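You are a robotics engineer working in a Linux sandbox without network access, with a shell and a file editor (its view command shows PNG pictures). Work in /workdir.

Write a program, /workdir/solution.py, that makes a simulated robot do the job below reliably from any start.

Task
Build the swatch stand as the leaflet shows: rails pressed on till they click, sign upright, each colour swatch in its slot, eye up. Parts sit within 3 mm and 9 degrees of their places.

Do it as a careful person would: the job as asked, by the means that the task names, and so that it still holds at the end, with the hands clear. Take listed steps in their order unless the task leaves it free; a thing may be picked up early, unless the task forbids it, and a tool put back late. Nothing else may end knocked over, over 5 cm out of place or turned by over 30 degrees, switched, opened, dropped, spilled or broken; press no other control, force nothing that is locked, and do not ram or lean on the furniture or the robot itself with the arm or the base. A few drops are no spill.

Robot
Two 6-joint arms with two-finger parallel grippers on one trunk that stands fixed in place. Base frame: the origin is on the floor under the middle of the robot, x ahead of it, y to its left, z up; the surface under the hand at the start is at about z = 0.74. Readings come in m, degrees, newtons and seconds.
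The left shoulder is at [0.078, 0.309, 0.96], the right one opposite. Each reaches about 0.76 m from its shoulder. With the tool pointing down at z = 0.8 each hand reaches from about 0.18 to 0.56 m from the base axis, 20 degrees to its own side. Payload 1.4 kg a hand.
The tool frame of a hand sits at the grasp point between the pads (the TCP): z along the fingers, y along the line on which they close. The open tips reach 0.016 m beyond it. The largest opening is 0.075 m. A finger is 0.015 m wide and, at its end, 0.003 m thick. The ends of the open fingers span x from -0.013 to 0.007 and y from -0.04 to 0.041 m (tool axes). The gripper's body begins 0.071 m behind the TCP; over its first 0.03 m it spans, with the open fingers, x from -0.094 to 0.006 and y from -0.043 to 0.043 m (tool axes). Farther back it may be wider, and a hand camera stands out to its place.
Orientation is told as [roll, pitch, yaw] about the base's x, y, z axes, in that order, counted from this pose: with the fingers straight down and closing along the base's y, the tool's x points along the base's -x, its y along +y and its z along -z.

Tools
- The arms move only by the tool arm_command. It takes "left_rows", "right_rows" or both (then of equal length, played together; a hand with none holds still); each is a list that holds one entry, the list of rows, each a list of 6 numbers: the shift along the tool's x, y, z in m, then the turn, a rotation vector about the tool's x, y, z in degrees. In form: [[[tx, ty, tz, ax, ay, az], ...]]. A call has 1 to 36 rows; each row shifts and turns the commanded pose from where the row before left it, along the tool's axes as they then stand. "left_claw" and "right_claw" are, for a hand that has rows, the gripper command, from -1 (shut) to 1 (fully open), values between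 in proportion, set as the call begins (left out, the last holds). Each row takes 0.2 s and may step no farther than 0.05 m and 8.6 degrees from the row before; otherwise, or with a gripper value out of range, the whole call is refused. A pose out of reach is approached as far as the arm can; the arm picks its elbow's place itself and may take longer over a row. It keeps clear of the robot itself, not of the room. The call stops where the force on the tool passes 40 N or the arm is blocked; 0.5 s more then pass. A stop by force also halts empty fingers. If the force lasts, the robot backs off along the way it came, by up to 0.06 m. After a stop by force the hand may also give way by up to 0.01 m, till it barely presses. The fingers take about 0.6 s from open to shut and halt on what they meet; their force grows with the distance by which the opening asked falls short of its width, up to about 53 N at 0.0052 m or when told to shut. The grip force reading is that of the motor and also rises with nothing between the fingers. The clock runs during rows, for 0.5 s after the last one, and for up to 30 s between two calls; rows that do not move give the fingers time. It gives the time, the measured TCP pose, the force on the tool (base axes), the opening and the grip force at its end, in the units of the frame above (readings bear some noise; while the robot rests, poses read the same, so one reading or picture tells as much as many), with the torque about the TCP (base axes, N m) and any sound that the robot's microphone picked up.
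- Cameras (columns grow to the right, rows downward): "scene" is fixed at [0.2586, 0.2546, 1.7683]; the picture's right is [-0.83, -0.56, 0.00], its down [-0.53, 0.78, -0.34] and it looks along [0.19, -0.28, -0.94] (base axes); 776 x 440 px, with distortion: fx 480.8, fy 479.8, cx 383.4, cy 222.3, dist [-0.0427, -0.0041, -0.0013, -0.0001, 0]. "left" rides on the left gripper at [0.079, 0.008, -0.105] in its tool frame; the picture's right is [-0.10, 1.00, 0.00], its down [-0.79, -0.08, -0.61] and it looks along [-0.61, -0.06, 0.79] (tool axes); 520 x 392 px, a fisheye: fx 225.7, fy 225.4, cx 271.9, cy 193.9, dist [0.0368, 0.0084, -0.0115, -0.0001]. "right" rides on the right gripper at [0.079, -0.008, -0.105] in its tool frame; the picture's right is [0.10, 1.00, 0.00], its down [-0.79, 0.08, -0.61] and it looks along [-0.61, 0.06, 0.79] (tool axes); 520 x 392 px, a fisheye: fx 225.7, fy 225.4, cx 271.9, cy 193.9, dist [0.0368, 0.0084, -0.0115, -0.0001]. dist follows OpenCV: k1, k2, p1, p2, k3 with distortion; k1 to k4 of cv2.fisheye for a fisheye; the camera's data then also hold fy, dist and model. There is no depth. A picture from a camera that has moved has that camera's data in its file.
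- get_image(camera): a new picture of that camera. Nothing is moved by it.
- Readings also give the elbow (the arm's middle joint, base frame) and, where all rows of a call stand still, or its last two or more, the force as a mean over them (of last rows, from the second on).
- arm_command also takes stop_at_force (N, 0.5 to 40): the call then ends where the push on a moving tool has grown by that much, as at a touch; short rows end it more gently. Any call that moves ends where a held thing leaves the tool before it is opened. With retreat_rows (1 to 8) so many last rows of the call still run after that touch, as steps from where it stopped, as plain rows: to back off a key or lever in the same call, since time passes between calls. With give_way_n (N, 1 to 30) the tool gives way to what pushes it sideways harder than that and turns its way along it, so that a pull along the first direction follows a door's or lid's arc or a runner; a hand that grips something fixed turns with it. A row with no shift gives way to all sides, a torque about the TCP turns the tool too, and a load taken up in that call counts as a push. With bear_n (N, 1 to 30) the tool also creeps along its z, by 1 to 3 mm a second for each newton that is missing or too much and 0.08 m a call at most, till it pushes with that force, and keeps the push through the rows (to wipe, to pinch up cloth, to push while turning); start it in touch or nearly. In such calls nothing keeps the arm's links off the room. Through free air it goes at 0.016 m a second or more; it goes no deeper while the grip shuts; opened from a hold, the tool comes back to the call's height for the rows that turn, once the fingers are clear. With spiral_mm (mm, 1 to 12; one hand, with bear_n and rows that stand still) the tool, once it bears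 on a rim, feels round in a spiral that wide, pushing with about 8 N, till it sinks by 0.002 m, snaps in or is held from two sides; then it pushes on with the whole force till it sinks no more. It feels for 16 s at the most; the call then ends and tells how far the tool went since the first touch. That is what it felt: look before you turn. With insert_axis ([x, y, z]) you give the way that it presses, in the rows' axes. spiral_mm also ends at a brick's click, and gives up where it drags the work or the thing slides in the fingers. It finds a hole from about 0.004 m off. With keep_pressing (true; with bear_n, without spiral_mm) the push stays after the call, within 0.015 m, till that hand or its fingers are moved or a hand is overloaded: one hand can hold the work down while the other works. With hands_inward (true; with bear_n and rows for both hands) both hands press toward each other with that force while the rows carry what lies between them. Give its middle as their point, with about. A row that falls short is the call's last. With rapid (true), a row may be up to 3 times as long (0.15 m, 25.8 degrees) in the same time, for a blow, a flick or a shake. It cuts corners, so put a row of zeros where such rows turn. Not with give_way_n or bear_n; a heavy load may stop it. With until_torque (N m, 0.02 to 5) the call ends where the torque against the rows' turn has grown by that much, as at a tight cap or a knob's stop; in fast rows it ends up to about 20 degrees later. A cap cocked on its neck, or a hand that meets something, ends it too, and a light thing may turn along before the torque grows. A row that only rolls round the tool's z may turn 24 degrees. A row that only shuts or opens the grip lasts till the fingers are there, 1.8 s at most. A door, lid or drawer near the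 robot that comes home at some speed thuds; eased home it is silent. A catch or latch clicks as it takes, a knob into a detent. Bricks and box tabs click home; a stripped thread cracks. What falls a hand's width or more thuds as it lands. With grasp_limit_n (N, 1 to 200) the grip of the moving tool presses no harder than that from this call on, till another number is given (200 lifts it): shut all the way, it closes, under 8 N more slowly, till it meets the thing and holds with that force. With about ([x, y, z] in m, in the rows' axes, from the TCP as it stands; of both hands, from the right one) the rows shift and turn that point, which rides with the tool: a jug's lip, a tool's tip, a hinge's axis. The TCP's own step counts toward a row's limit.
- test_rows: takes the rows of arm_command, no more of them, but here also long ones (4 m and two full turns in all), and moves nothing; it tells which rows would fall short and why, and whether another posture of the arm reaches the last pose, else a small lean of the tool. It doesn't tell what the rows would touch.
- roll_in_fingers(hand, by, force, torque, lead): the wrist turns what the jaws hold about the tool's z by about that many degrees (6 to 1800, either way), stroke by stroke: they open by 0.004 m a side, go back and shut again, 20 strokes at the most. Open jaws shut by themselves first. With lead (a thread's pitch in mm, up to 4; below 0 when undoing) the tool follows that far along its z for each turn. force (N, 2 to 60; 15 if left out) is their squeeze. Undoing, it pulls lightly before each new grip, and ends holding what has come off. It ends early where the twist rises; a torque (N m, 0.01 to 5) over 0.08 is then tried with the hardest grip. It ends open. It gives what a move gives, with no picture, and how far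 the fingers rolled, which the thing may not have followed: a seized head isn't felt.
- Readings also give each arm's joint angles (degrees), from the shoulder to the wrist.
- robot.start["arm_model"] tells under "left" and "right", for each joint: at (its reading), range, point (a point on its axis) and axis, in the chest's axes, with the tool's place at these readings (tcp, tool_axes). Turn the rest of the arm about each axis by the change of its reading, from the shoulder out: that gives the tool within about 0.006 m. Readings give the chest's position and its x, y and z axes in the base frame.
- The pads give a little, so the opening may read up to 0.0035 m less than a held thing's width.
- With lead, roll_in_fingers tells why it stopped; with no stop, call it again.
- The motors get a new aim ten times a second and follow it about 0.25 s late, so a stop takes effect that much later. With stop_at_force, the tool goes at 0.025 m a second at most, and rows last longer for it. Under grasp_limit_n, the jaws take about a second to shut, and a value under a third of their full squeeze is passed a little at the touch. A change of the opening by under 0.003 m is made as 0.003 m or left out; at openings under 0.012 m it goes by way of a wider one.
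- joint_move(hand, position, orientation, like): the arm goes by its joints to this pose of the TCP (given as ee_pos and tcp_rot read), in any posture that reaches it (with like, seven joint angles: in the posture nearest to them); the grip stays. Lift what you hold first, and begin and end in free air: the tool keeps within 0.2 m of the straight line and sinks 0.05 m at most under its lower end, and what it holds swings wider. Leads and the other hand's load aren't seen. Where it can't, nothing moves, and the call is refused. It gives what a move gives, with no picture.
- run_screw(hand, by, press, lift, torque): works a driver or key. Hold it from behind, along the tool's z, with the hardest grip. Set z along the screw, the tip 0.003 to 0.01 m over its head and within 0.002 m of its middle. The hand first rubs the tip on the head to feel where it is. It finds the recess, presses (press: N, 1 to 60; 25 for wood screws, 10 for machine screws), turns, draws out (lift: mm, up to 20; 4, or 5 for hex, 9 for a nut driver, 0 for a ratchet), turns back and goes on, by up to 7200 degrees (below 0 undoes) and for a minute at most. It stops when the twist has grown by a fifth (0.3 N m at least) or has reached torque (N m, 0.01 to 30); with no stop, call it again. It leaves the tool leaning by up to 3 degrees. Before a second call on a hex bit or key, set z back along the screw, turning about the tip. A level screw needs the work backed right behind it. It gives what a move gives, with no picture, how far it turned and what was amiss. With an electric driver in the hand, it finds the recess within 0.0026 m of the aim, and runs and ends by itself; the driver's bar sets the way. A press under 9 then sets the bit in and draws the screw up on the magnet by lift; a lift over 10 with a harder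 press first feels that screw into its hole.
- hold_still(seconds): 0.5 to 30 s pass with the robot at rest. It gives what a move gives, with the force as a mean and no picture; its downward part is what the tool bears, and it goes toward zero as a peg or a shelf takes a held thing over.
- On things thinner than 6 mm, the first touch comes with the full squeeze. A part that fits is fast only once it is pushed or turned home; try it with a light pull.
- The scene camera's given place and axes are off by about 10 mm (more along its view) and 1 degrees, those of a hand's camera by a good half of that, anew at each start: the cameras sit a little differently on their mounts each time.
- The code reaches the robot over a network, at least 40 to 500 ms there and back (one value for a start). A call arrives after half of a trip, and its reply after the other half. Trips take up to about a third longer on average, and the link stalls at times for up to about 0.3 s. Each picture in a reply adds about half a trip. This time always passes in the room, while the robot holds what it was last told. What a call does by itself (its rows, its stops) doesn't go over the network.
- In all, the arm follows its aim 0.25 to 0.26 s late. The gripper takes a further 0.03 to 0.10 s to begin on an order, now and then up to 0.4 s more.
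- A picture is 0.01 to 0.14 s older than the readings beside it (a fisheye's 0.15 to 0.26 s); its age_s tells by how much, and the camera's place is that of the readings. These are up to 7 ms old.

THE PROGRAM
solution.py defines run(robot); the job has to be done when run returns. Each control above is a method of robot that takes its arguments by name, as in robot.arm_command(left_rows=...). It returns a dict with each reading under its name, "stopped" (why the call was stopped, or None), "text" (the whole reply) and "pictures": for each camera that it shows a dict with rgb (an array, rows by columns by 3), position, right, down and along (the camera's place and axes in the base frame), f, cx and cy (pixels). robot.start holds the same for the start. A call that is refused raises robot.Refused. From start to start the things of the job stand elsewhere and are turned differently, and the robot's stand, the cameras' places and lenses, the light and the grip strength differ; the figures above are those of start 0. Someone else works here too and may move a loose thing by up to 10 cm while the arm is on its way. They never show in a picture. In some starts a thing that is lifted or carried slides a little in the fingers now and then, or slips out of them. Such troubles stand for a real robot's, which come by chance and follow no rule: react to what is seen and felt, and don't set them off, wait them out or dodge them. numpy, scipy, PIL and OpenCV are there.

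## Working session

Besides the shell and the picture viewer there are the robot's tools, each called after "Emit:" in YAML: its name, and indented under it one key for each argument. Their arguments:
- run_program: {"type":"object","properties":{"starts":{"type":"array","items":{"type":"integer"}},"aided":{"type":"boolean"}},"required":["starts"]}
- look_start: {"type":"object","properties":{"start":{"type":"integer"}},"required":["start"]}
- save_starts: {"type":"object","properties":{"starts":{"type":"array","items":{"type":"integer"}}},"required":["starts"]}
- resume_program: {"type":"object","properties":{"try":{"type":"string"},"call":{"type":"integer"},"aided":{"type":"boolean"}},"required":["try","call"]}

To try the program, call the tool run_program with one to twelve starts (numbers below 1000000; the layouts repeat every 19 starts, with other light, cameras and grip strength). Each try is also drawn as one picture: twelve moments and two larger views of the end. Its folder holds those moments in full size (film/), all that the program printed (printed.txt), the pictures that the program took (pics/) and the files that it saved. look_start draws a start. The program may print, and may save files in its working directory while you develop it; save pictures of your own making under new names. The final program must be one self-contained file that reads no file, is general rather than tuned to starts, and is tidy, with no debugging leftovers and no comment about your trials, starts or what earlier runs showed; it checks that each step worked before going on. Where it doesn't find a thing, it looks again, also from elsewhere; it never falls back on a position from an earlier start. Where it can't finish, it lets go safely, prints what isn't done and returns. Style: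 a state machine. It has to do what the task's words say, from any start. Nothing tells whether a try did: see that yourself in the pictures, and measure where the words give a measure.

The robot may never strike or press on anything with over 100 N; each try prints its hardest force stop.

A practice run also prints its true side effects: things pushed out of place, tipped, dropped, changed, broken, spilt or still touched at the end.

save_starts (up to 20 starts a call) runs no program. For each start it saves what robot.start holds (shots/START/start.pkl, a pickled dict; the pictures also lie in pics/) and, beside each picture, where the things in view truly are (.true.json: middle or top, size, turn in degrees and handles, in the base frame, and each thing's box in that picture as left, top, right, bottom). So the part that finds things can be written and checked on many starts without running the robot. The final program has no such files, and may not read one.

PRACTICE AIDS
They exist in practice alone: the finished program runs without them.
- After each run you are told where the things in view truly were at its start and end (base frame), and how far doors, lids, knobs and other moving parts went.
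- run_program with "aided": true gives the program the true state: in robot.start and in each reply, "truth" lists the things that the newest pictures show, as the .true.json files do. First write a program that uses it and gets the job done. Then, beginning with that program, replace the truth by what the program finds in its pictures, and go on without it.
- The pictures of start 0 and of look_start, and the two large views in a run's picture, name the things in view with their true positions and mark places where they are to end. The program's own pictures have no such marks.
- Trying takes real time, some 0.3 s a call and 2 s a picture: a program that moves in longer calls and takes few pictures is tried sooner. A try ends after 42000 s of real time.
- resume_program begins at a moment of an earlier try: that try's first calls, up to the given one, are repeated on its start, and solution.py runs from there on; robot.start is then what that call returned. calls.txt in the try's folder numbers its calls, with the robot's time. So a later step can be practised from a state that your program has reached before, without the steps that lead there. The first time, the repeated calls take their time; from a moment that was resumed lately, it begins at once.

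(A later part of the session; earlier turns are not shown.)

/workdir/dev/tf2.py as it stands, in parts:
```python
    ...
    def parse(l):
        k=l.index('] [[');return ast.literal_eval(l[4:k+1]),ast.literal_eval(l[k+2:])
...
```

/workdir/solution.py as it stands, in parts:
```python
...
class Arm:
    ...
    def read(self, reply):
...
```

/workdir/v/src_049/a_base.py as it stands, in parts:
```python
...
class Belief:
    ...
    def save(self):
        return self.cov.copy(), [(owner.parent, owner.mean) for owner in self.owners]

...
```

Emit:
run_program:
  starts: [324,325,326,327,328,329,330,331,332,333,334,335]

```text
start 324: the program ran to its end; ended at 1320 s after 566 calls; force stops 0; side effects: none; picture: runs/051_start324/film.png
truly, at the start (base frame, m): swatch stand plinth middle [0.467, 0.039, 0.753], turned -179.0 degrees; colour swatch middle [0.435, -0.321, 0.769], turned -91.0 degrees; colour swatch middle [0.506, 0.422, 0.769], turned -93.0 degrees; colour swatch middle [0.499, 0.282, 0.769], turned -93.0 degrees; colour swatch middle [0.498, -0.182, 0.769], turned -91.0 degrees; colour swatch middle [0.438, -0.181, 0.769], turned -91.0 degrees; colour swatch middle [0.503, 0.352, 0.769], turned -93.0 degrees; colour swatch middle [0.443, 0.355, 0.769], turned -93.0 degrees; colour swatch middle [0.446, 0.425, 0.769], turned -93.0 degrees; colour swatch middle [0.496, -0.252, 0.769], turned -91.0 degrees; colour swatch middle [0.439, 0.285, 0.769], turned -93.0 degrees; colour swatch middle [0.436, -0.251, 0.769], turned -91.0 degrees; colour swatch middle [0.495, -0.322, 0.769], turned -91.0 degrees; header sign middle [0.621, -0.255, 0.808], turned -91.0 degrees; low rail middle [0.563, 0.349, 0.752], turned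 -93.0 degrees; middle rail middle [0.556, -0.253, 0.76], turned -91.0 degrees
truly, at the end (base frame, m): swatch stand plinth middle [0.363, 0.012, 0.753], turned -176.0 degrees; colour swatch middle [0.418, 0.078, 0.784], turned 3.0 degrees; colour swatch middle [0.379, 0.075, 0.784], turned -176.0 degrees; colour swatch middle [0.339, 0.072, 0.784], turned -177.0 degrees; colour swatch middle [0.299, 0.07, 0.784], turned -176.0 degrees; colour swatch middle [0.422, 0.03, 0.8], turned -177.0 degrees; colour swatch middle [0.382, 0.027, 0.8], turned -177.0 degrees; colour swatch middle [0.342, 0.025, 0.8], turned -176.0 degrees; colour swatch middle [0.303, 0.02, 0.8], turned -176.0 degrees; colour swatch middle [0.425, -0.017, 0.816], turned -176.0 degrees; colour swatch middle [0.386, -0.021, 0.816], turned -177.0 degrees; colour swatch middle [0.346, -0.024, 0.816], turned -176.0 degrees; colour swatch middle [0.306, -0.026, 0.816], turned 4.0 degrees; header sign middle [0.369, -0.066, 0.817], turned -176.0 degrees; low rail middle [0.359, 0.074, 0.761], turned 4.0 degrees; middle rail middle [0.362, 0.026, 0.769], turned -176.0 degrees

start 325: the program ran to its end; ended at 1402 s after 571 calls; force stops 0; side effects: none; picture: runs/051_start325/film.png
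truly, at the start (base frame, m): swatch stand plinth middle [0.478, 0.052, 0.753], turned -177.0 degrees; colour swatch middle [0.435, -0.325, 0.769], turned -90.0 degrees; colour swatch middle [0.495, 0.425, 0.769], turned -90.0 degrees; colour swatch middle [0.495, 0.285, 0.769], turned -90.0 degrees; colour swatch middle [0.495, -0.185, 0.769], turned -90.0 degrees; colour swatch middle [0.435, -0.185, 0.769], turned -90.0 degrees; colour swatch middle [0.495, 0.355, 0.769], turned -90.0 degrees; colour swatch middle [0.435, 0.355, 0.769], turned -90.0 degrees; colour swatch middle [0.435, 0.425, 0.769], turned -90.0 degrees; colour swatch middle [0.495, -0.255, 0.769], turned -90.0 degrees; colour swatch middle [0.435, 0.285, 0.769], turned -90.0 degrees; colour swatch middle [0.435, -0.255, 0.769], turned -90.0 degrees; colour swatch middle [0.495, -0.325, 0.769], turned -90.0 degrees; header sign middle [0.62, -0.255, 0.808], turned -90.0 degrees; low rail middle [0.555, 0.355, 0.752], turned -90.0 degrees; middle rail middle [0.555, -0.255, 0.76], turned -90.0 degrees
truly, at the end (base frame, m): swatch stand plinth middle [0.358, 0.007, 0.753], turned -177.0 degrees; colour swatch middle [0.415, 0.072, 0.784], turned 2.0 degrees; colour swatch middle [0.376, 0.07, 0.784], turned -177.0 degrees; colour swatch middle [0.335, 0.066, 0.784], turned 3.0 degrees; colour swatch middle [0.295, 0.066, 0.784], turned -178.0 degrees; colour swatch middle [0.417, 0.024, 0.8], turned -178.0 degrees; colour swatch middle [0.377, 0.022, 0.8], turned -178.0 degrees; colour swatch middle [0.338, 0.02, 0.8], turned -178.0 degrees; colour swatch middle [0.298, 0.018, 0.8], turned -178.0 degrees; colour swatch middle [0.42, -0.022, 0.816], turned -177.0 degrees; colour swatch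 middle [0.38, -0.025, 0.816], turned 3.0 degrees; colour swatch middle [0.34, -0.028, 0.816], turned -178.0 degrees; colour swatch middle [0.3, -0.029, 0.816], turned 2.0 degrees; header sign middle [0.363, -0.071, 0.817], turned -177.0 degrees; low rail middle [0.356, 0.069, 0.761], turned -177.0 degrees; middle rail middle [0.358, 0.021, 0.769], turned -177.0 degrees

start 326: the program ran to its end; ended at 1648 s after 616 calls; force stops 0; side effects: none; picture: runs/051_start326/film.png
truly, at the start (base frame, m): swatch stand plinth middle [0.523, 0.069, 0.753], turned 37.0 degrees; colour swatch middle [0.435, -0.325, 0.769], turned -90.0 degrees; colour swatch middle [0.495, 0.425, 0.769], turned -90.0 degrees; colour swatch middle [0.495, 0.285, 0.769], turned -90.0 degrees; colour swatch middle [0.495, -0.185, 0.769], turned -90.0 degrees; colour swatch middle [0.435, -0.185, 0.769], turned -90.0 degrees; colour swatch middle [0.495, 0.355, 0.769], turned -90.0 degrees; colour swatch middle [0.435, 0.355, 0.769], turned -90.0 degrees; colour swatch middle [0.435, 0.425, 0.769], turned -90.0 degrees; colour swatch middle [0.495, -0.255, 0.769], turned -90.0 degrees; colour swatch middle [0.435, 0.285, 0.769], turned -90.0 degrees; colour swatch middle [0.435, -0.255, 0.769], turned -90.0 degrees; colour swatch middle [0.495, -0.325, 0.769], turned -90.0 degrees; header sign middle [0.62, -0.255, 0.808], turned -90.0 degrees; low rail middle [0.513, 0.376, 0.752], turned 90.0 degrees; middle rail middle [0.555, -0.255, 0.76], turned -90.0 degrees
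truly, at the end (base frame, m): swatch stand plinth middle [0.349, 0.021, 0.753], turned 179.0 degrees; colour swatch middle [0.41, 0.083, 0.784], turned -1.0 degrees; colour swatch middle [0.37, 0.083, 0.784], turned 179.0 degrees; colour swatch middle [0.33, 0.084, 0.784], turned -1.0 degrees; colour swatch middle [0.291, 0.085, 0.784], turned 179.0 degrees; colour swatch middle [0.409, 0.035, 0.8], turned 179.0 degrees; colour swatch middle [0.369, 0.035, 0.8], turned 179.0 degrees; colour swatch middle [0.33, 0.035, 0.8], turned 179.0 degrees; colour swatch middle [0.289, 0.036, 0.8], turned 179.0 degrees; colour swatch middle [0.409, -0.013, 0.816], turned 179.0 degrees; colour swatch middle [0.369, -0.013, 0.816], turned -1.0 degrees; colour swatch middle [0.329, -0.012, 0.816], turned 179.0 degrees; colour swatch middle [0.289, -0.012, 0.816], turned -1.0 degrees; header sign middle [0.349, -0.057, 0.817], turned 179.0 degrees; low rail middle [0.35, 0.083, 0.761], turned -1.0 degrees; middle rail middle [0.35, 0.035, 0.769], turned 179.0 degrees

start 327: the program ran to its end; ended at 1531 s after 616 calls; force stops 0; side effects: none; picture: runs/051_start327/film.png
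truly, at the start (base frame, m): swatch stand plinth middle [0.569, 0.092, 0.753], turned 69.0 degrees; colour swatch middle [0.485, -0.275, 0.769], turned -90.0 degrees; colour swatch middle [0.562, 0.453, 0.769], turned -90.0 degrees; colour swatch middle [0.563, 0.313, 0.769], turned -90.0 degrees; colour swatch middle [0.545, -0.135, 0.769], turned -90.0 degrees; colour swatch middle [0.485, -0.135, 0.769], turned -90.0 degrees; colour swatch middle [0.563, 0.383, 0.769], turned -90.0 degrees; colour swatch middle [0.503, 0.382, 0.769], turned -90.0 degrees; colour swatch middle [0.502, 0.452, 0.769], turned -90.0 degrees; colour swatch middle [0.545, -0.205, 0.769], turned -90.0 degrees; colour swatch middle [0.503, 0.312, 0.769], turned -90.0 degrees; colour swatch middle [0.485, -0.205, 0.769], turned -90.0 degrees; colour swatch middle [0.545, -0.275, 0.769], turned -90.0 degrees; header sign middle [0.67, -0.205, 0.808], turned -90.0 degrees; low rail middle [0.623, 0.383, 0.752], turned -90.0 degrees; middle rail middle [0.615, -0.215, 0.755], turned 77.0 degrees
truly, at the end (base frame, m): swatch stand plinth middle [0.332, 0.054, 0.753], turned -179.0 degrees; colour swatch middle [0.39, 0.117, 0.784], turned -179.0 degrees; colour swatch middle [0.351, 0.117, 0.784], turned -179.0 degrees; colour swatch middle [0.311, 0.116, 0.784], turned -180.0 degrees; colour swatch middle [0.27, 0.115, 0.784], turned -179.0 degrees; colour swatch middle [0.391, 0.072, 0.8], turned -179.0 degrees; colour swatch middle [0.352, 0.069, 0.8], turned -179.0 degrees; colour swatch middle [0.312, 0.068, 0.8], turned -179.0 degrees; colour swatch middle [0.271, 0.067, 0.8], turned -178.0 degrees; colour swatch middle [0.393, 0.024, 0.816], turned -179.0 degrees; colour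 swatch middle [0.352, 0.021, 0.816], turned -178.0 degrees; colour swatch middle [0.312, 0.02, 0.816], turned -179.0 degrees; colour swatch middle [0.273, 0.019, 0.816], turned -179.0 degrees; header sign middle [0.334, -0.024, 0.817], turned -179.0 degrees; low rail middle [0.33, 0.116, 0.761], turned -179.0 degrees; middle rail middle [0.332, 0.068, 0.769], turned -179.0 degrees

start 328: the program ran to its end; ended at 1464 s after 579 calls; force stops 0; side effects: none; picture: runs/051_start328/film.png
truly, at the start (base frame, m): swatch stand plinth middle [0.537, 0.028, 0.753], turned 101.0 degrees; colour swatch middle [0.435, -0.325, 0.769], turned -90.0 degrees; colour swatch middle [0.502, 0.432, 0.769], turned -89.0 degrees; colour swatch middle [0.504, 0.292, 0.769], turned -89.0 degrees; colour swatch middle [0.495, -0.185, 0.769], turned -90.0 degrees; colour swatch middle [0.435, -0.185, 0.769], turned -90.0 degrees; colour swatch middle [0.503, 0.362, 0.769], turned -89.0 degrees; colour swatch middle [0.443, 0.361, 0.769], turned -89.0 degrees; colour swatch middle [0.442, 0.431, 0.769], turned -89.0 degrees; colour swatch middle [0.495, -0.255, 0.769], turned -90.0 degrees; colour swatch middle [0.444, 0.291, 0.769], turned -89.0 degrees; colour swatch middle [0.435, -0.255, 0.769], turned -90.0 degrees; colour swatch middle [0.495, -0.325, 0.769], turned -90.0 degrees; header sign middle [0.62, -0.255, 0.808], turned -90.0 degrees; low rail middle [0.563, 0.363, 0.752], turned -89.0 degrees; middle rail middle [0.555, -0.255, 0.76], turned -90.0 degrees
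truly, at the end (base frame, m): swatch stand plinth middle [0.348, 0.026, 0.753], turned 179.0 degrees; colour swatch middle [0.409, 0.087, 0.784], turned -1.0 degrees; colour swatch middle [0.369, 0.088, 0.784], turned 179.0 degrees; colour swatch middle [0.329, 0.088, 0.784], turned -1.0 degrees; colour swatch middle [0.289, 0.09, 0.784], turned 179.0 degrees; colour swatch middle [0.408, 0.039, 0.8], turned 178.0 degrees; colour swatch middle [0.369, 0.041, 0.8], turned 179.0 degrees; colour swatch middle [0.329, 0.04, 0.8], turned 179.0 degrees; colour swatch middle [0.288, 0.041, 0.8], turned 179.0 degrees; colour swatch middle [0.407, -0.009, 0.816], turned 179.0 degrees; colour swatch middle [0.367, -0.009, 0.816], turned -1.0 degrees; colour swatch middle [0.328, -0.008, 0.816], turned 179.0 degrees; colour swatch middle [0.288, -0.007, 0.816], turned -2.0 degrees; header sign middle [0.347, -0.052, 0.817], turned 179.0 degrees; low rail middle [0.349, 0.088, 0.761], turned 179.0 degrees; middle rail middle [0.349, 0.04, 0.769], turned 179.0 degrees

start 329: the program ran to its end; ended at 1373 s after 548 calls; force stops 0; side effects: none; picture: runs/051_start329/film.png
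truly, at the start (base frame, m): swatch stand plinth middle [0.466, 0.036, 0.753], turned -174.0 degrees; colour swatch middle [0.438, -0.326, 0.769], turned -93.0 degrees; colour swatch middle [0.495, 0.425, 0.769], turned -90.0 degrees; colour swatch middle [0.495, 0.285, 0.769], turned -90.0 degrees; colour swatch middle [0.507, -0.19, 0.769], turned -93.0 degrees; colour swatch middle [0.447, -0.186, 0.769], turned -93.0 degrees; colour swatch middle [0.495, 0.355, 0.769], turned -90.0 degrees; colour swatch middle [0.435, 0.355, 0.769], turned -90.0 degrees; colour swatch middle [0.435, 0.425, 0.769], turned -90.0 degrees; colour swatch middle [0.502, -0.26, 0.769], turned -93.0 degrees; colour swatch middle [0.435, 0.285, 0.769], turned -90.0 degrees; colour swatch middle [0.442, -0.256, 0.769], turned -93.0 degrees; colour swatch middle [0.498, -0.33, 0.769], turned -93.0 degrees; header sign middle [0.627, -0.267, 0.808], turned -93.0 degrees; low rail middle [0.555, 0.355, 0.752], turned -90.0 degrees; middle rail middle [0.562, -0.263, 0.76], turned -93.0 degrees
truly, at the end (base frame, m): swatch stand plinth middle [0.353, 0.008, 0.753], turned -177.0 degrees; colour swatch middle [0.409, 0.075, 0.784], turned 3.0 degrees; colour swatch middle [0.37, 0.071, 0.784], turned -177.0 degrees; colour swatch middle [0.33, 0.069, 0.784], turned -177.0 degrees; colour swatch middle [0.289, 0.067, 0.784], turned -178.0 degrees; colour swatch middle [0.412, 0.027, 0.8], turned -177.0 degrees; colour swatch middle [0.373, 0.023, 0.8], turned -177.0 degrees; colour swatch middle [0.332, 0.021, 0.8], turned -177.0 degrees; colour swatch middle [0.292, 0.021, 0.8], turned -177.0 degrees; colour swatch middle [0.415, -0.023, 0.816], turned -176.0 degrees; colour swatch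 middle [0.374, -0.025, 0.816], turned -177.0 degrees; colour swatch middle [0.334, -0.025, 0.816], turned -177.0 degrees; colour swatch middle [0.294, -0.027, 0.816], turned 3.0 degrees; header sign middle [0.357, -0.07, 0.817], turned -177.0 degrees; low rail middle [0.35, 0.07, 0.761], turned -177.0 degrees; middle rail middle [0.352, 0.022, 0.769], turned -177.0 degrees

start 330: the program ran to its end; ended at 1397 s after 598 calls; force stops 0; side effects: none; picture: runs/051_start330/film.png
truly, at the start (base frame, m): swatch stand plinth middle [0.542, 0.029, 0.753], turned -104.0 degrees; colour swatch middle [0.485, -0.325, 0.769], turned -90.0 degrees; colour swatch middle [0.545, 0.405, 0.769], turned -87.0 degrees; colour swatch middle [0.553, 0.265, 0.769], turned -87.0 degrees; colour swatch middle [0.545, -0.185, 0.769], turned -90.0 degrees; colour swatch middle [0.485, -0.185, 0.769], turned -90.0 degrees; colour swatch middle [0.549, 0.335, 0.769], turned -87.0 degrees; colour swatch middle [0.489, 0.331, 0.769], turned -87.0 degrees; colour swatch middle [0.485, 0.401, 0.769], turned -87.0 degrees; colour swatch middle [0.545, -0.255, 0.769], turned -90.0 degrees; colour swatch middle [0.494, 0.261, 0.769], turned -87.0 degrees; colour swatch middle [0.485, -0.255, 0.769], turned -90.0 degrees; colour swatch middle [0.545, -0.325, 0.769], turned -90.0 degrees; header sign middle [0.67, -0.255, 0.808], turned -90.0 degrees; low rail middle [0.609, 0.339, 0.752], turned -87.0 degrees; middle rail middle [0.605, -0.255, 0.76], turned -90.0 degrees
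truly, at the end (base frame, m): swatch stand plinth middle [0.35, -0.006, 0.753], turned -180.0 degrees; colour swatch middle [0.409, 0.057, 0.784], turned 0.0 degrees; colour swatch middle [0.369, 0.054, 0.784], turned -179.0 degrees; colour swatch middle [0.329, 0.056, 0.784], turned 1.0 degrees; colour swatch middle [0.289, 0.055, 0.784], turned -179.0 degrees; colour swatch middle [0.409, 0.008, 0.8], turned 180.0 degrees; colour swatch middle [0.369, 0.008, 0.8], turned 1.0 degrees; colour swatch middle [0.329, 0.007, 0.8], turned 1.0 degrees; colour swatch middle [0.289, 0.007, 0.8], turned -180.0 degrees; colour swatch middle [0.41, -0.04, 0.816], turned -180.0 degrees; colour swatch middle [0.37, -0.04, 0.816], turned 0.0 degrees; colour swatch middle [0.33, -0.04, 0.816], turned 180.0 degrees; colour swatch middle [0.29, -0.041, 0.816], turned 0.0 degrees; header sign middle [0.351, -0.084, 0.817], turned -180.0 degrees; low rail middle [0.349, 0.056, 0.761], turned -179.0 degrees; middle rail middle [0.35, 0.008, 0.769], turned -179.0 degrees

start 331: the program ran to its end; ended at 1536 s after 592 calls; force stops 0; side effects: none; picture: runs/051_start331/film.png
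truly, at the start (base frame, m): swatch stand plinth middle [0.547, 0.051, 0.753], turned -179.0 degrees; colour swatch middle [0.485, -0.325, 0.769], turned -90.0 degrees; colour swatch middle [0.551, 0.41, 0.769], turned -93.0 degrees; colour swatch middle [0.545, 0.27, 0.769], turned -93.0 degrees; colour swatch middle [0.545, -0.185, 0.769], turned -90.0 degrees; colour swatch middle [0.485, -0.185, 0.769], turned -90.0 degrees; colour swatch middle [0.548, 0.34, 0.769], turned -93.0 degrees; colour swatch middle [0.488, 0.343, 0.769], turned -93.0 degrees; colour swatch middle [0.491, 0.413, 0.769], turned -93.0 degrees; colour swatch middle [0.545, -0.255, 0.769], turned -90.0 degrees; colour swatch middle [0.485, 0.273, 0.769], turned -93.0 degrees; colour swatch middle [0.485, -0.255, 0.769], turned -90.0 degrees; colour swatch middle [0.545, -0.325, 0.769], turned -90.0 degrees; header sign middle [0.67, -0.255, 0.808], turned -90.0 degrees; low rail middle [0.608, 0.337, 0.752], turned -93.0 degrees; middle rail middle [0.578, -0.245, 0.755], turned 88.0 degrees
truly, at the end (base frame, m): swatch stand plinth middle [0.362, 0.001, 0.753], turned -178.0 degrees; colour swatch middle [0.42, 0.065, 0.784], turned 2.0 degrees; colour swatch middle [0.38, 0.064, 0.784], turned -178.0 degrees; colour swatch middle [0.34, 0.062, 0.784], turned 2.0 degrees; colour swatch middle [0.3, 0.06, 0.784], turned -178.0 degrees; colour swatch middle [0.421, 0.017, 0.8], turned -178.0 degrees; colour swatch middle [0.382, 0.016, 0.8], turned -178.0 degrees; colour swatch middle [0.342, 0.014, 0.8], turned -178.0 degrees; colour swatch middle [0.301, 0.013, 0.8], turned -178.0 degrees; colour swatch middle [0.423, -0.031, 0.816], turned -178.0 degrees; colour swatch middle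 [0.383, -0.033, 0.816], turned 2.0 degrees; colour swatch middle [0.343, -0.034, 0.816], turned -178.0 degrees; colour swatch middle [0.304, -0.035, 0.816], turned 3.0 degrees; header sign middle [0.366, -0.077, 0.817], turned -178.0 degrees; low rail middle [0.36, 0.063, 0.761], turned -178.0 degrees; middle rail middle [0.362, 0.015, 0.769], turned -178.0 degrees

start 332: the program ran to its end; ended at 1591 s after 662 calls; force stops 0; side effects: none; picture: runs/051_start332/film.png
truly, at the start (base frame, m): swatch stand plinth middle [0.545, -0.062, 0.753], turned -175.0 degrees; colour swatch middle [0.485, -0.425, 0.769], turned -90.0 degrees; colour swatch middle [0.548, 0.303, 0.769], turned -86.0 degrees; colour swatch middle [0.557, 0.164, 0.769], turned -86.0 degrees; colour swatch middle [0.545, -0.285, 0.769], turned -90.0 degrees; colour swatch middle [0.485, -0.285, 0.769], turned -90.0 degrees; colour swatch middle [0.552, 0.234, 0.769], turned -86.0 degrees; colour swatch middle [0.493, 0.23, 0.769], turned -86.0 degrees; colour swatch middle [0.488, 0.3, 0.769], turned -86.0 degrees; colour swatch middle [0.545, -0.355, 0.769], turned -90.0 degrees; colour swatch middle [0.497, 0.16, 0.769], turned -86.0 degrees; colour swatch middle [0.485, -0.355, 0.769], turned -90.0 degrees; colour swatch middle [0.545, -0.425, 0.769], turned -90.0 degrees; header sign middle [0.67, -0.355, 0.808], turned -90.0 degrees; low rail middle [0.605, 0.23, 0.752], turned 99.0 degrees; middle rail middle [0.605, -0.355, 0.76], turned -90.0 degrees
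truly, at the end (base frame, m): swatch stand plinth middle [0.336, -0.025, 0.753], turned -179.0 degrees; colour swatch middle [0.395, 0.039, 0.784], turned 1.0 degrees; colour swatch middle [0.355, 0.038, 0.784], turned 1.0 degrees; colour swatch middle [0.315, 0.036, 0.784], turned 1.0 degrees; colour swatch middle [0.275, 0.036, 0.784], turned -178.0 degrees; colour swatch middle [0.396, -0.009, 0.8], turned -179.0 degrees; colour swatch middle [0.356, -0.01, 0.8], turned 1.0 degrees; colour swatch middle [0.316, -0.011, 0.8], turned 1.0 degrees; colour swatch middle [0.276, -0.012, 0.8], turned 2.0 degrees; colour swatch middle [0.397, -0.057, 0.816], turned 2.0 degrees; colour swatch middle [0.357, -0.058, 0.816], turned 1.0 degrees; colour swatch middle [0.317, -0.059, 0.816], turned 1.0 degrees; colour swatch middle [0.277, -0.06, 0.816], turned 1.0 degrees; header sign middle [0.339, -0.102, 0.817], turned -179.0 degrees; low rail middle [0.335, 0.037, 0.761], turned -179.0 degrees; middle rail middle [0.336, -0.011, 0.769], turned 2.0 degrees

start 333: the program ran to its end; ended at 1264 s after 555 calls; force stops 0; side effects: none; picture: runs/051_start333/film.png
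truly, at the start (base frame, m): swatch stand plinth middle [0.488, 0.06, 0.753], turned 24.0 degrees; colour swatch middle [0.435, -0.325, 0.769], turned -90.0 degrees; colour swatch middle [0.495, 0.425, 0.769], turned -90.0 degrees; colour swatch middle [0.495, 0.285, 0.769], turned -90.0 degrees; colour swatch middle [0.495, -0.185, 0.769], turned -90.0 degrees; colour swatch middle [0.435, -0.185, 0.769], turned -90.0 degrees; colour swatch middle [0.495, 0.355, 0.769], turned -90.0 degrees; colour swatch middle [0.435, 0.355, 0.769], turned -90.0 degrees; colour swatch middle [0.435, 0.425, 0.769], turned -90.0 degrees; colour swatch middle [0.495, -0.255, 0.769], turned -90.0 degrees; colour swatch middle [0.435, 0.285, 0.769], turned -90.0 degrees; colour swatch middle [0.435, -0.255, 0.769], turned -90.0 degrees; colour swatch middle [0.495, -0.325, 0.769], turned -90.0 degrees; header sign middle [0.62, -0.255, 0.808], turned -90.0 degrees; low rail middle [0.555, 0.355, 0.752], turned -90.0 degrees; middle rail middle [0.555, -0.255, 0.76], turned -90.0 degrees
truly, at the end (base frame, m): swatch stand plinth middle [0.347, 0.023, 0.753], turned -179.0 degrees; colour swatch middle [0.406, 0.086, 0.784], turned 1.0 degrees; colour swatch middle [0.367, 0.086, 0.784], turned -178.0 degrees; colour swatch middle [0.327, 0.085, 0.784], turned 1.0 degrees; colour swatch middle [0.286, 0.084, 0.784], turned -179.0 degrees; colour swatch middle [0.407, 0.038, 0.8], turned -179.0 degrees; colour swatch middle [0.367, 0.037, 0.8], turned -179.0 degrees; colour swatch middle [0.327, 0.037, 0.8], turned -179.0 degrees; colour swatch middle [0.288, 0.037, 0.8], turned -179.0 degrees; colour swatch middle [0.407, -0.01, 0.816], turned -179.0 degrees; colour swatch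 middle [0.367, -0.01, 0.816], turned 2.0 degrees; colour swatch middle [0.327, -0.009, 0.816], turned -179.0 degrees; colour swatch middle [0.288, -0.011, 0.816], turned 1.0 degrees; header sign middle [0.349, -0.055, 0.817], turned -179.0 degrees; low rail middle [0.346, 0.085, 0.761], turned -179.0 degrees; middle rail middle [0.347, 0.037, 0.769], turned -179.0 degrees

start 334: the program ran to its end; ended at 1504 s after 568 calls; force stops 0; side effects: none; picture: runs/051_start334/film.png
truly, at the start (base frame, m): swatch stand plinth middle [0.47, 0.087, 0.753], turned 171.0 degrees; colour swatch middle [0.435, -0.325, 0.769], turned -90.0 degrees; colour swatch middle [0.495, 0.425, 0.769], turned -90.0 degrees; colour swatch middle [0.495, 0.285, 0.769], turned -90.0 degrees; colour swatch middle [0.495, -0.185, 0.769], turned -90.0 degrees; colour swatch middle [0.435, -0.185, 0.769], turned -90.0 degrees; colour swatch middle [0.495, 0.355, 0.769], turned -90.0 degrees; colour swatch middle [0.435, 0.355, 0.769], turned -90.0 degrees; colour swatch middle [0.435, 0.425, 0.769], turned -90.0 degrees; colour swatch middle [0.495, -0.255, 0.769], turned -90.0 degrees; colour swatch middle [0.435, 0.285, 0.769], turned -90.0 degrees; colour swatch middle [0.435, -0.255, 0.769], turned -90.0 degrees; colour swatch middle [0.495, -0.325, 0.769], turned -90.0 degrees; header sign middle [0.62, -0.255, 0.808], turned -90.0 degrees; low rail middle [0.563, 0.358, 0.752], turned 83.0 degrees; middle rail middle [0.532, -0.276, 0.755], turned -94.0 degrees
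truly, at the end (base frame, m): swatch stand plinth middle [0.364, 0.007, 0.753], turned -177.0 degrees; colour swatch middle [0.421, 0.071, 0.784], turned 2.0 degrees; colour swatch middle [0.38, 0.07, 0.784], turned -178.0 degrees; colour swatch middle [0.341, 0.068, 0.784], turned 2.0 degrees; colour swatch middle [0.301, 0.066, 0.784], turned -178.0 degrees; colour swatch middle [0.423, 0.024, 0.8], turned -178.0 degrees; colour swatch middle [0.383, 0.022, 0.8], turned -179.0 degrees; colour swatch middle [0.343, 0.02, 0.8], turned -178.0 degrees; colour swatch middle [0.303, 0.018, 0.8], turned -178.0 degrees; colour swatch middle [0.425, -0.025, 0.816], turned -177.0 degrees; colour swatch middle [0.385, -0.025, 0.816], turned 3.0 degrees; colour swatch middle [0.345, -0.028, 0.816], turned -178.0 degrees; colour swatch middle [0.305, -0.03, 0.816], turned 3.0 degrees; header sign middle [0.368, -0.071, 0.817], turned -177.0 degrees; low rail middle [0.361, 0.069, 0.761], turned 3.0 degrees; middle rail middle [0.363, 0.021, 0.769], turned -178.0 degrees

start 335: the program ran to its end; ended at 1470 s after 639 calls; force stops 0; side effects: none; picture: runs/051_start335/film.png
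truly, at the start (base frame, m): swatch stand plinth middle [0.521, -0.056, 0.753], turned -30.0 degrees; colour swatch middle [0.485, -0.425, 0.769], turned -90.0 degrees; colour swatch middle [0.545, 0.325, 0.769], turned -90.0 degrees; colour swatch middle [0.545, 0.185, 0.769], turned -90.0 degrees; colour swatch middle [0.545, -0.285, 0.769], turned -90.0 degrees; colour swatch middle [0.485, -0.285, 0.769], turned -90.0 degrees; colour swatch middle [0.545, 0.255, 0.769], turned -90.0 degrees; colour swatch middle [0.485, 0.255, 0.769], turned -90.0 degrees; colour swatch middle [0.485, 0.325, 0.769], turned -90.0 degrees; colour swatch middle [0.545, -0.355, 0.769], turned -90.0 degrees; colour swatch middle [0.485, 0.185, 0.769], turned -90.0 degrees; colour swatch middle [0.485, -0.355, 0.769], turned -90.0 degrees; colour swatch middle [0.545, -0.425, 0.769], turned -90.0 degrees; header sign middle [0.67, -0.355, 0.808], turned -90.0 degrees; low rail middle [0.605, 0.255, 0.752], turned -90.0 degrees; middle rail middle [0.613, -0.364, 0.755], turned 73.0 degrees
truly, at the end (base frame, m): swatch stand plinth middle [0.359, -0.025, 0.753], turned 178.0 degrees; colour swatch middle [0.42, 0.036, 0.784], turned -2.0 degrees; colour swatch middle [0.381, 0.037, 0.784], turned 178.0 degrees; colour swatch middle [0.341, 0.038, 0.784], turned -2.0 degrees; colour swatch middle [0.301, 0.039, 0.784], turned 178.0 degrees; colour swatch middle [0.42, -0.013, 0.8], turned 178.0 degrees; colour swatch middle [0.38, -0.011, 0.8], turned -2.0 degrees; colour swatch middle [0.339, -0.01, 0.8], turned -2.0 degrees; colour swatch middle [0.299, -0.009, 0.8], turned 178.0 degrees; colour swatch middle [0.418, -0.06, 0.816], turned -2.0 degrees; colour swatch middle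 [0.378, -0.059, 0.816], turned -1.0 degrees; colour swatch middle [0.338, -0.058, 0.816], turned -2.0 degrees; colour swatch middle [0.298, -0.057, 0.816], turned -2.0 degrees; header sign middle [0.357, -0.102, 0.817], turned 178.0 degrees; low rail middle [0.361, 0.037, 0.761], turned -2.0 degrees; middle rail middle [0.359, -0.011, 0.769], turned 178.0 degrees
```

```bash
cd /workdir; cmp solution.py v/solution_051.py && echo same; cat dev/meas.py; cat dev/ends.py; ls runs/051_start327 runs/051_start327/pics | head -20; cat runs/051_start*/printed.txt | head
```

```text
same
"""offsets of the parts from their places, from the reported end truth (mm): plinth, 12 swatches, sign, low, middle"""
import numpy as np
from scipy.optimize import least_squares
D={
270:"347 42 405 106 365 105 325 103 285 100 407 58 366 59 326 56 286 55 408 10 368 9 328 7 288 6 350 -36 345 104 346 56",
271:"350 18 409 81 369 81 330 80 289 79 410 33 370 33 330 31 291 31 411 -14 371 -15 331 -16 291 -17 353 -59 349 80 350 32",
272:"362 2 419 67 379 65 339 64 299 62 421 19 382 17 341 15 302 12 423 -29 383 -31 343 -33 304 -36 365 -76 359 64 361 16",
273:"346 -2 406 60 366 60 326 60 286 61 406 12 366 13 326 13 286 13 405 -36 366 -36 326 -35 286 -36 346 -80 346 60 346 12",
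274:"363 3 420 67 380 63 340 64 301 62 422 21 382 17 342 16 302 15 423 -29 383 -30 343 -32 303 -34 366 -78 360 65 362 17",
275:"365 -23 425 38 385 39 345 39 305 40 425 -9 384 -9 344 -9 305 -8 424 -57 384 -57 344 -57 305 -57 364 -101 365 39 365 -9",
276:"349 26 409 89 369 89 328 88 289 88 409 41 369 41 329 40 289 40 409 -7 369 -7 330 -8 289 -8 350 -52 349 88 349 40",
277:"362 9 419 74 379 72 340 71 299 69 421 25 381 26 341 23 301 21 422 -23 383 -24 343 -25 303 -27 365 -68 360 71 361 23",
278:"356 -25 417 36 377 37 338 38 297 38 416 -13 376 -11 337 -11 296 -10 415 -60 375 -60 335 -59 296 -58 355 -103 357 37 356 -11",
279:"328 56 386 119 346 119 307 117 267 116 388 71 348 70 308 70 268 66 389 24 349 22 309 21 269 20 331 -25 327 118 328 70",
280:"354 -23 414 38 374 38 335 39 294 39 413 -9 373 -9 334 -11 293 -9 413 -58 373 -57 333 -57 293 -57 353 -99 354 39 354 -9",
281:"350 12 414 72 373 74 333 75 294 77 411 23 371 26 331 28 291 30 409 -26 369 -22 328 -21 288 -19 347 -68 353 74 351 26"}
N=np.array([(0,0)]+[(x,y) for y in(62,14,-34) for x in(60,20,-20,-60)]+[(0,-78.5),(0,62),(0,14)],float)
for k,s in D.items():
    P=np.array(s.split(),float).reshape(-1,2)
    def r(p):
        c,s=np.cos(p[2]),np.sin(p[2]);return ((P-p[:2])@np.array([[c,-s],[s,c]])-N).ravel()
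    e=r(least_squares(r,[*P[0],0],loss='cauchy',f_scale=.5).x).reshape(-1,2);n=np.linalg.norm(e,axis=1)
    print(k,'worst swatch %.1f'%n[1:13].max(),'sign',e[13].round(1),'rails %.1f'%n[14:].max())
"""ends.py run : the last inspection picture of each start"""
from pv import *
ims=[]
for d in sorted(glob.glob(f'/workdir/runs/{sys.argv[1]}_*')):
    f=sorted(glob.glob(d+'/pics/*left*.png'))[-7];im=cv2.imread(f)[::-1,::-1][110:350,110:400]
    im=cv2.resize(im,None,fx=1.25,fy=1.25,interpolation=cv2.INTER_CUBIC);cv2.putText(im,d.split('start')[1],(5,16),0,.6,(0,255,255),2);ims.append(im)
cv2.imwrite('/workdir/v/a.png',montage(ims,4))
runs/051_start327:
calls.txt
film
film.png
pics
printed.txt
solution.py

runs/051_start327/pics:
000_left.json
000_left.png
000_right.json
000_right.png
000_scene.json
000_scene.png
003_left.json
003_left.png
006_left.json
006_left.png
009_right.json
```

View /workdir/v/a.png

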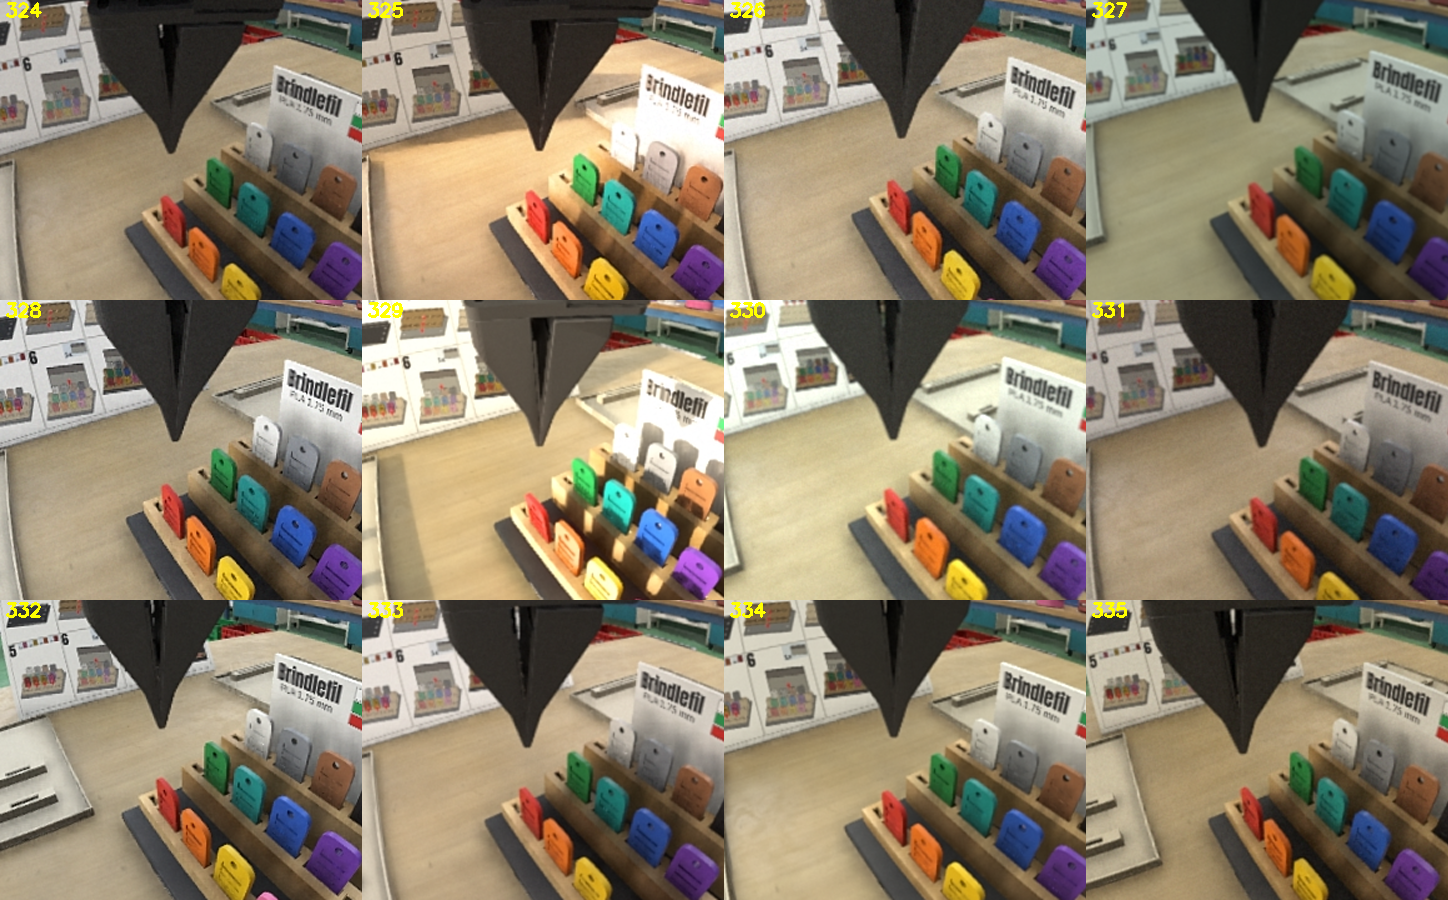

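```bash
cd /workdir && cmp solution.py v/solution_051.py && echo same && python3 -c "import ast;ast.parse(open('solution.py').read());print('parses')" && wc -l solution.py && ls runs | grep ^051 && ls runs/051_start325 && ls runs/051_start325/pics | grep png | tr '\n' ' ' && sed -n 45,110p runs/051_start325/calls.txt | cut -c1-220
```

```text
same
parses
2196 solution.py
051_start324
051_start325
051_start326
051_start327
051_start328
051_start329
051_start330
051_start331
051_start332
051_start333
051_start334
051_start335
calls.txt
film
film.png
pics
printed.txt
solution.py
000_left.png 000_right.png 000_scene.png 003_left.png 006_left.png 009_right.png 012_right.png 015_left.png 018_left.png 021_left.png 025_right.png 028_right.png 031_right.png 036_left.png 040_right.png 045_left.png 049_right.png 051_right.png 053_right.png 062_right.png 066_left.png 069_left.png 071_left.png 082_left.png 084_left.png 088_left.png 092_left.png 094_left.png 097_left.png 103_left.png 104_left.png 107_left.png 109_left.png 119_right.png 122_right.png 124_right.png 131_right.png 132_right.png 134_right.png 136_right.png 149_left.png 151_left.png 153_left.png 161_left.png 162_left.png 164_left.png 166_left.png 176_right.png 178_right.png 180_right.png 188_left.png 189_right.png 191_left.png 192_right.png 194_right.png 203_left.png 206_left.png 208_left.png 211_left.png 218_right.png 219_left.png 221_right.png 222_left.png 225_left.png 235_left.png 239_right.png 241_right.png 244_right.png 252_left.png 253_right.png 255_left.png 256_right.png 258_right.png 268_left.png 271_right.png 273_right.png 275_right.png 282_left.png 283_right.png 285_left.png 286_right.png 288_right.png 295_left.png 300_right.png 302_right.png 304_right.png 313_left.png 314_right.png 317_left.png 318_right.png 320_right.png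 329_left.png 332_left.png 335_left.png 337_left.png 343_right.png 344_left.png 346_right.png 347_left.png 349_left.png 357_left.png 360_left.png 362_left.png 364_left.png 370_right.png 371_left.png 373_right.png 375_left.png 377_left.png 386_left.png 389_left.png 391_left.png 393_left.png 401_right.png 402_left.png 404_right.png 405_left.png 407_left.png 416_left.png 420_right.png 422_right.png 424_right.png 430_left.png 431_right.png 433_left.png 434_right.png 436_right.png 444_left.png 447_left.png 449_left.png 451_left.png 457_right.png 458_left.png 460_right.png 461_left.png 463_left.png 472_left.png 475_left.png 477_left.png 480_left.png 487_right.png 488_left.png 491_right.png 492_left.png 494_left.png 503_left.png 506_right.png 508_right.png 510_right.png 520_left.png 521_right.png 523_left.png 524_right.png 526_right.png 533_left.png 537_right.png 539_right.png 541_right.png 548_right.png 550_right.png 552_right.png 554_right.png 563_left.png 564_right.png 566_left.png 567_right.png 569_right.png 570_left.png 572_left.png 574_left.png 580_left.png 584_right.png 586_right.png 588_right.png 594_right.png 597_left.png 599_left.png 601_left.png 603_left.png 606_left.png 608_left.png 610_left.png 612_left.png 614_left.png 616_left.png 618_left.png 620_left.png 622_left.png 624_left.png 45 152.0 s arm_command
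46 152.5 s get_image
47 157.3 s arm_command
48 164.7 s arm_command
49 165.2 s get_image
50 168.1 s arm_command
51 168.5 s get_image
52 171.5 s arm_command
53 172.0 s get_image
54 174.6 s arm_command
55 176.9 s arm_command
56 178.0 s arm_command
57 180.1 s arm_command
58 182.3 s arm_command
59 185.2 s arm_command
60 192.2 s arm_command
61 195.7 s arm_command
62 196.2 s get_image
63 202.1 s arm_command
64 202.8 s get_image
65 211.1 s arm_command
66 212.8 s arm_command
67 213.2 s get_image
68 236.7 s arm_command
69 239.4 s arm_command
70 239.9 s get_image
71 242.5 s arm_command
72 243.0 s get_image
73 245.6 s arm_command
74 248.3 s arm_command
75 248.8 s get_image
76 250.2 s arm_command
77 252.3 s arm_command
78 254.4 s arm_command
79 259.6 s arm_command
80 260.1 s get_image
81 260.8 s get_image
82 263.5 s arm_command
83 264.0 s get_image
84 266.5 s arm_command
85 267.0 s get_image
86 269.5 s arm_command
87 272.6 s arm_command
88 276.4 s arm_command
89 278.6 s arm_command
90 279.8 s arm_command
91 282.4 s arm_command
92 287.0 s arm_command
93 293.2 s arm_command
94 293.7 s get_image
95 296.5 s arm_command
96 297.0 s get_image
97 301.4 s arm_command
98 301.9 s get_image
99 303.4 s arm_command
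100 305.5 s arm_command
101 307.6 s arm_command
102 315.8 s arm_command
103 318.2 s arm_command
104 318.7 s get_image
105 319.5 s get_image
106 322.1 s arm_command
107 322.6 s get_image
108 325.2 s arm_command
109 325.7 s get_image
110 328.3 s arm_command
```

```bash
cd /workdir && for d in runs/051_start*; do echo "$d calls=$(wc -l < $d/calls.txt) printed=$(wc -c < $d/printed.txt) last=$(tail -1 $d/calls.txt | cut -c1-100)"; done; grep -il -E "thud|left the tool|leaves the tool" runs/051_start*/calls.txt
```

```text
runs/051_start324 calls=566 printed=0 last=566 1320.4 s arm_command
runs/051_start325 calls=571 printed=0 last=571 1401.5 s arm_command
runs/051_start326 calls=616 printed=0 last=616 1647.7 s arm_command
runs/051_start327 calls=616 printed=0 last=616 1531.1 s arm_command
runs/051_start328 calls=579 printed=0 last=579 1464.3 s arm_command
runs/051_start329 calls=548 printed=0 last=548 1373.1 s arm_command
runs/051_start330 calls=598 printed=0 last=598 1396.8 s arm_command
runs/051_start331 calls=592 printed=0 last=592 1536.0 s arm_command
runs/051_start332 calls=662 printed=0 last=662 1590.5 s arm_command
runs/051_start333 calls=555 printed=0 last=555 1263.9 s arm_command
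runs/051_start334 calls=568 printed=0 last=568 1504.0 s arm_command
runs/051_start335 calls=639 printed=0 last=639 1470.3 s arm_command
```

```bash
cd /workdir && python3 -c "
from PIL import Image, ImageDraw
n=['062_right','066_left','069_left','071_left','082_left','084_left','088_left','092_left','094_left','097_left','103_left','104_left']
W,H=520,392
im=Image.new('RGB',(W*4,H*3))
for i,k in enumerate(n):
    p=Image.open(f'runs/051_start325/pics/{k}.png').convert('RGB')
    ImageDraw.Draw(p).text((6,6),k,fill=(255,255,0))
    im.paste(p,((i%4)*W,(i//4)*H))
im.save('/tmp/m325.png')
"
```

```text
(no output)
```

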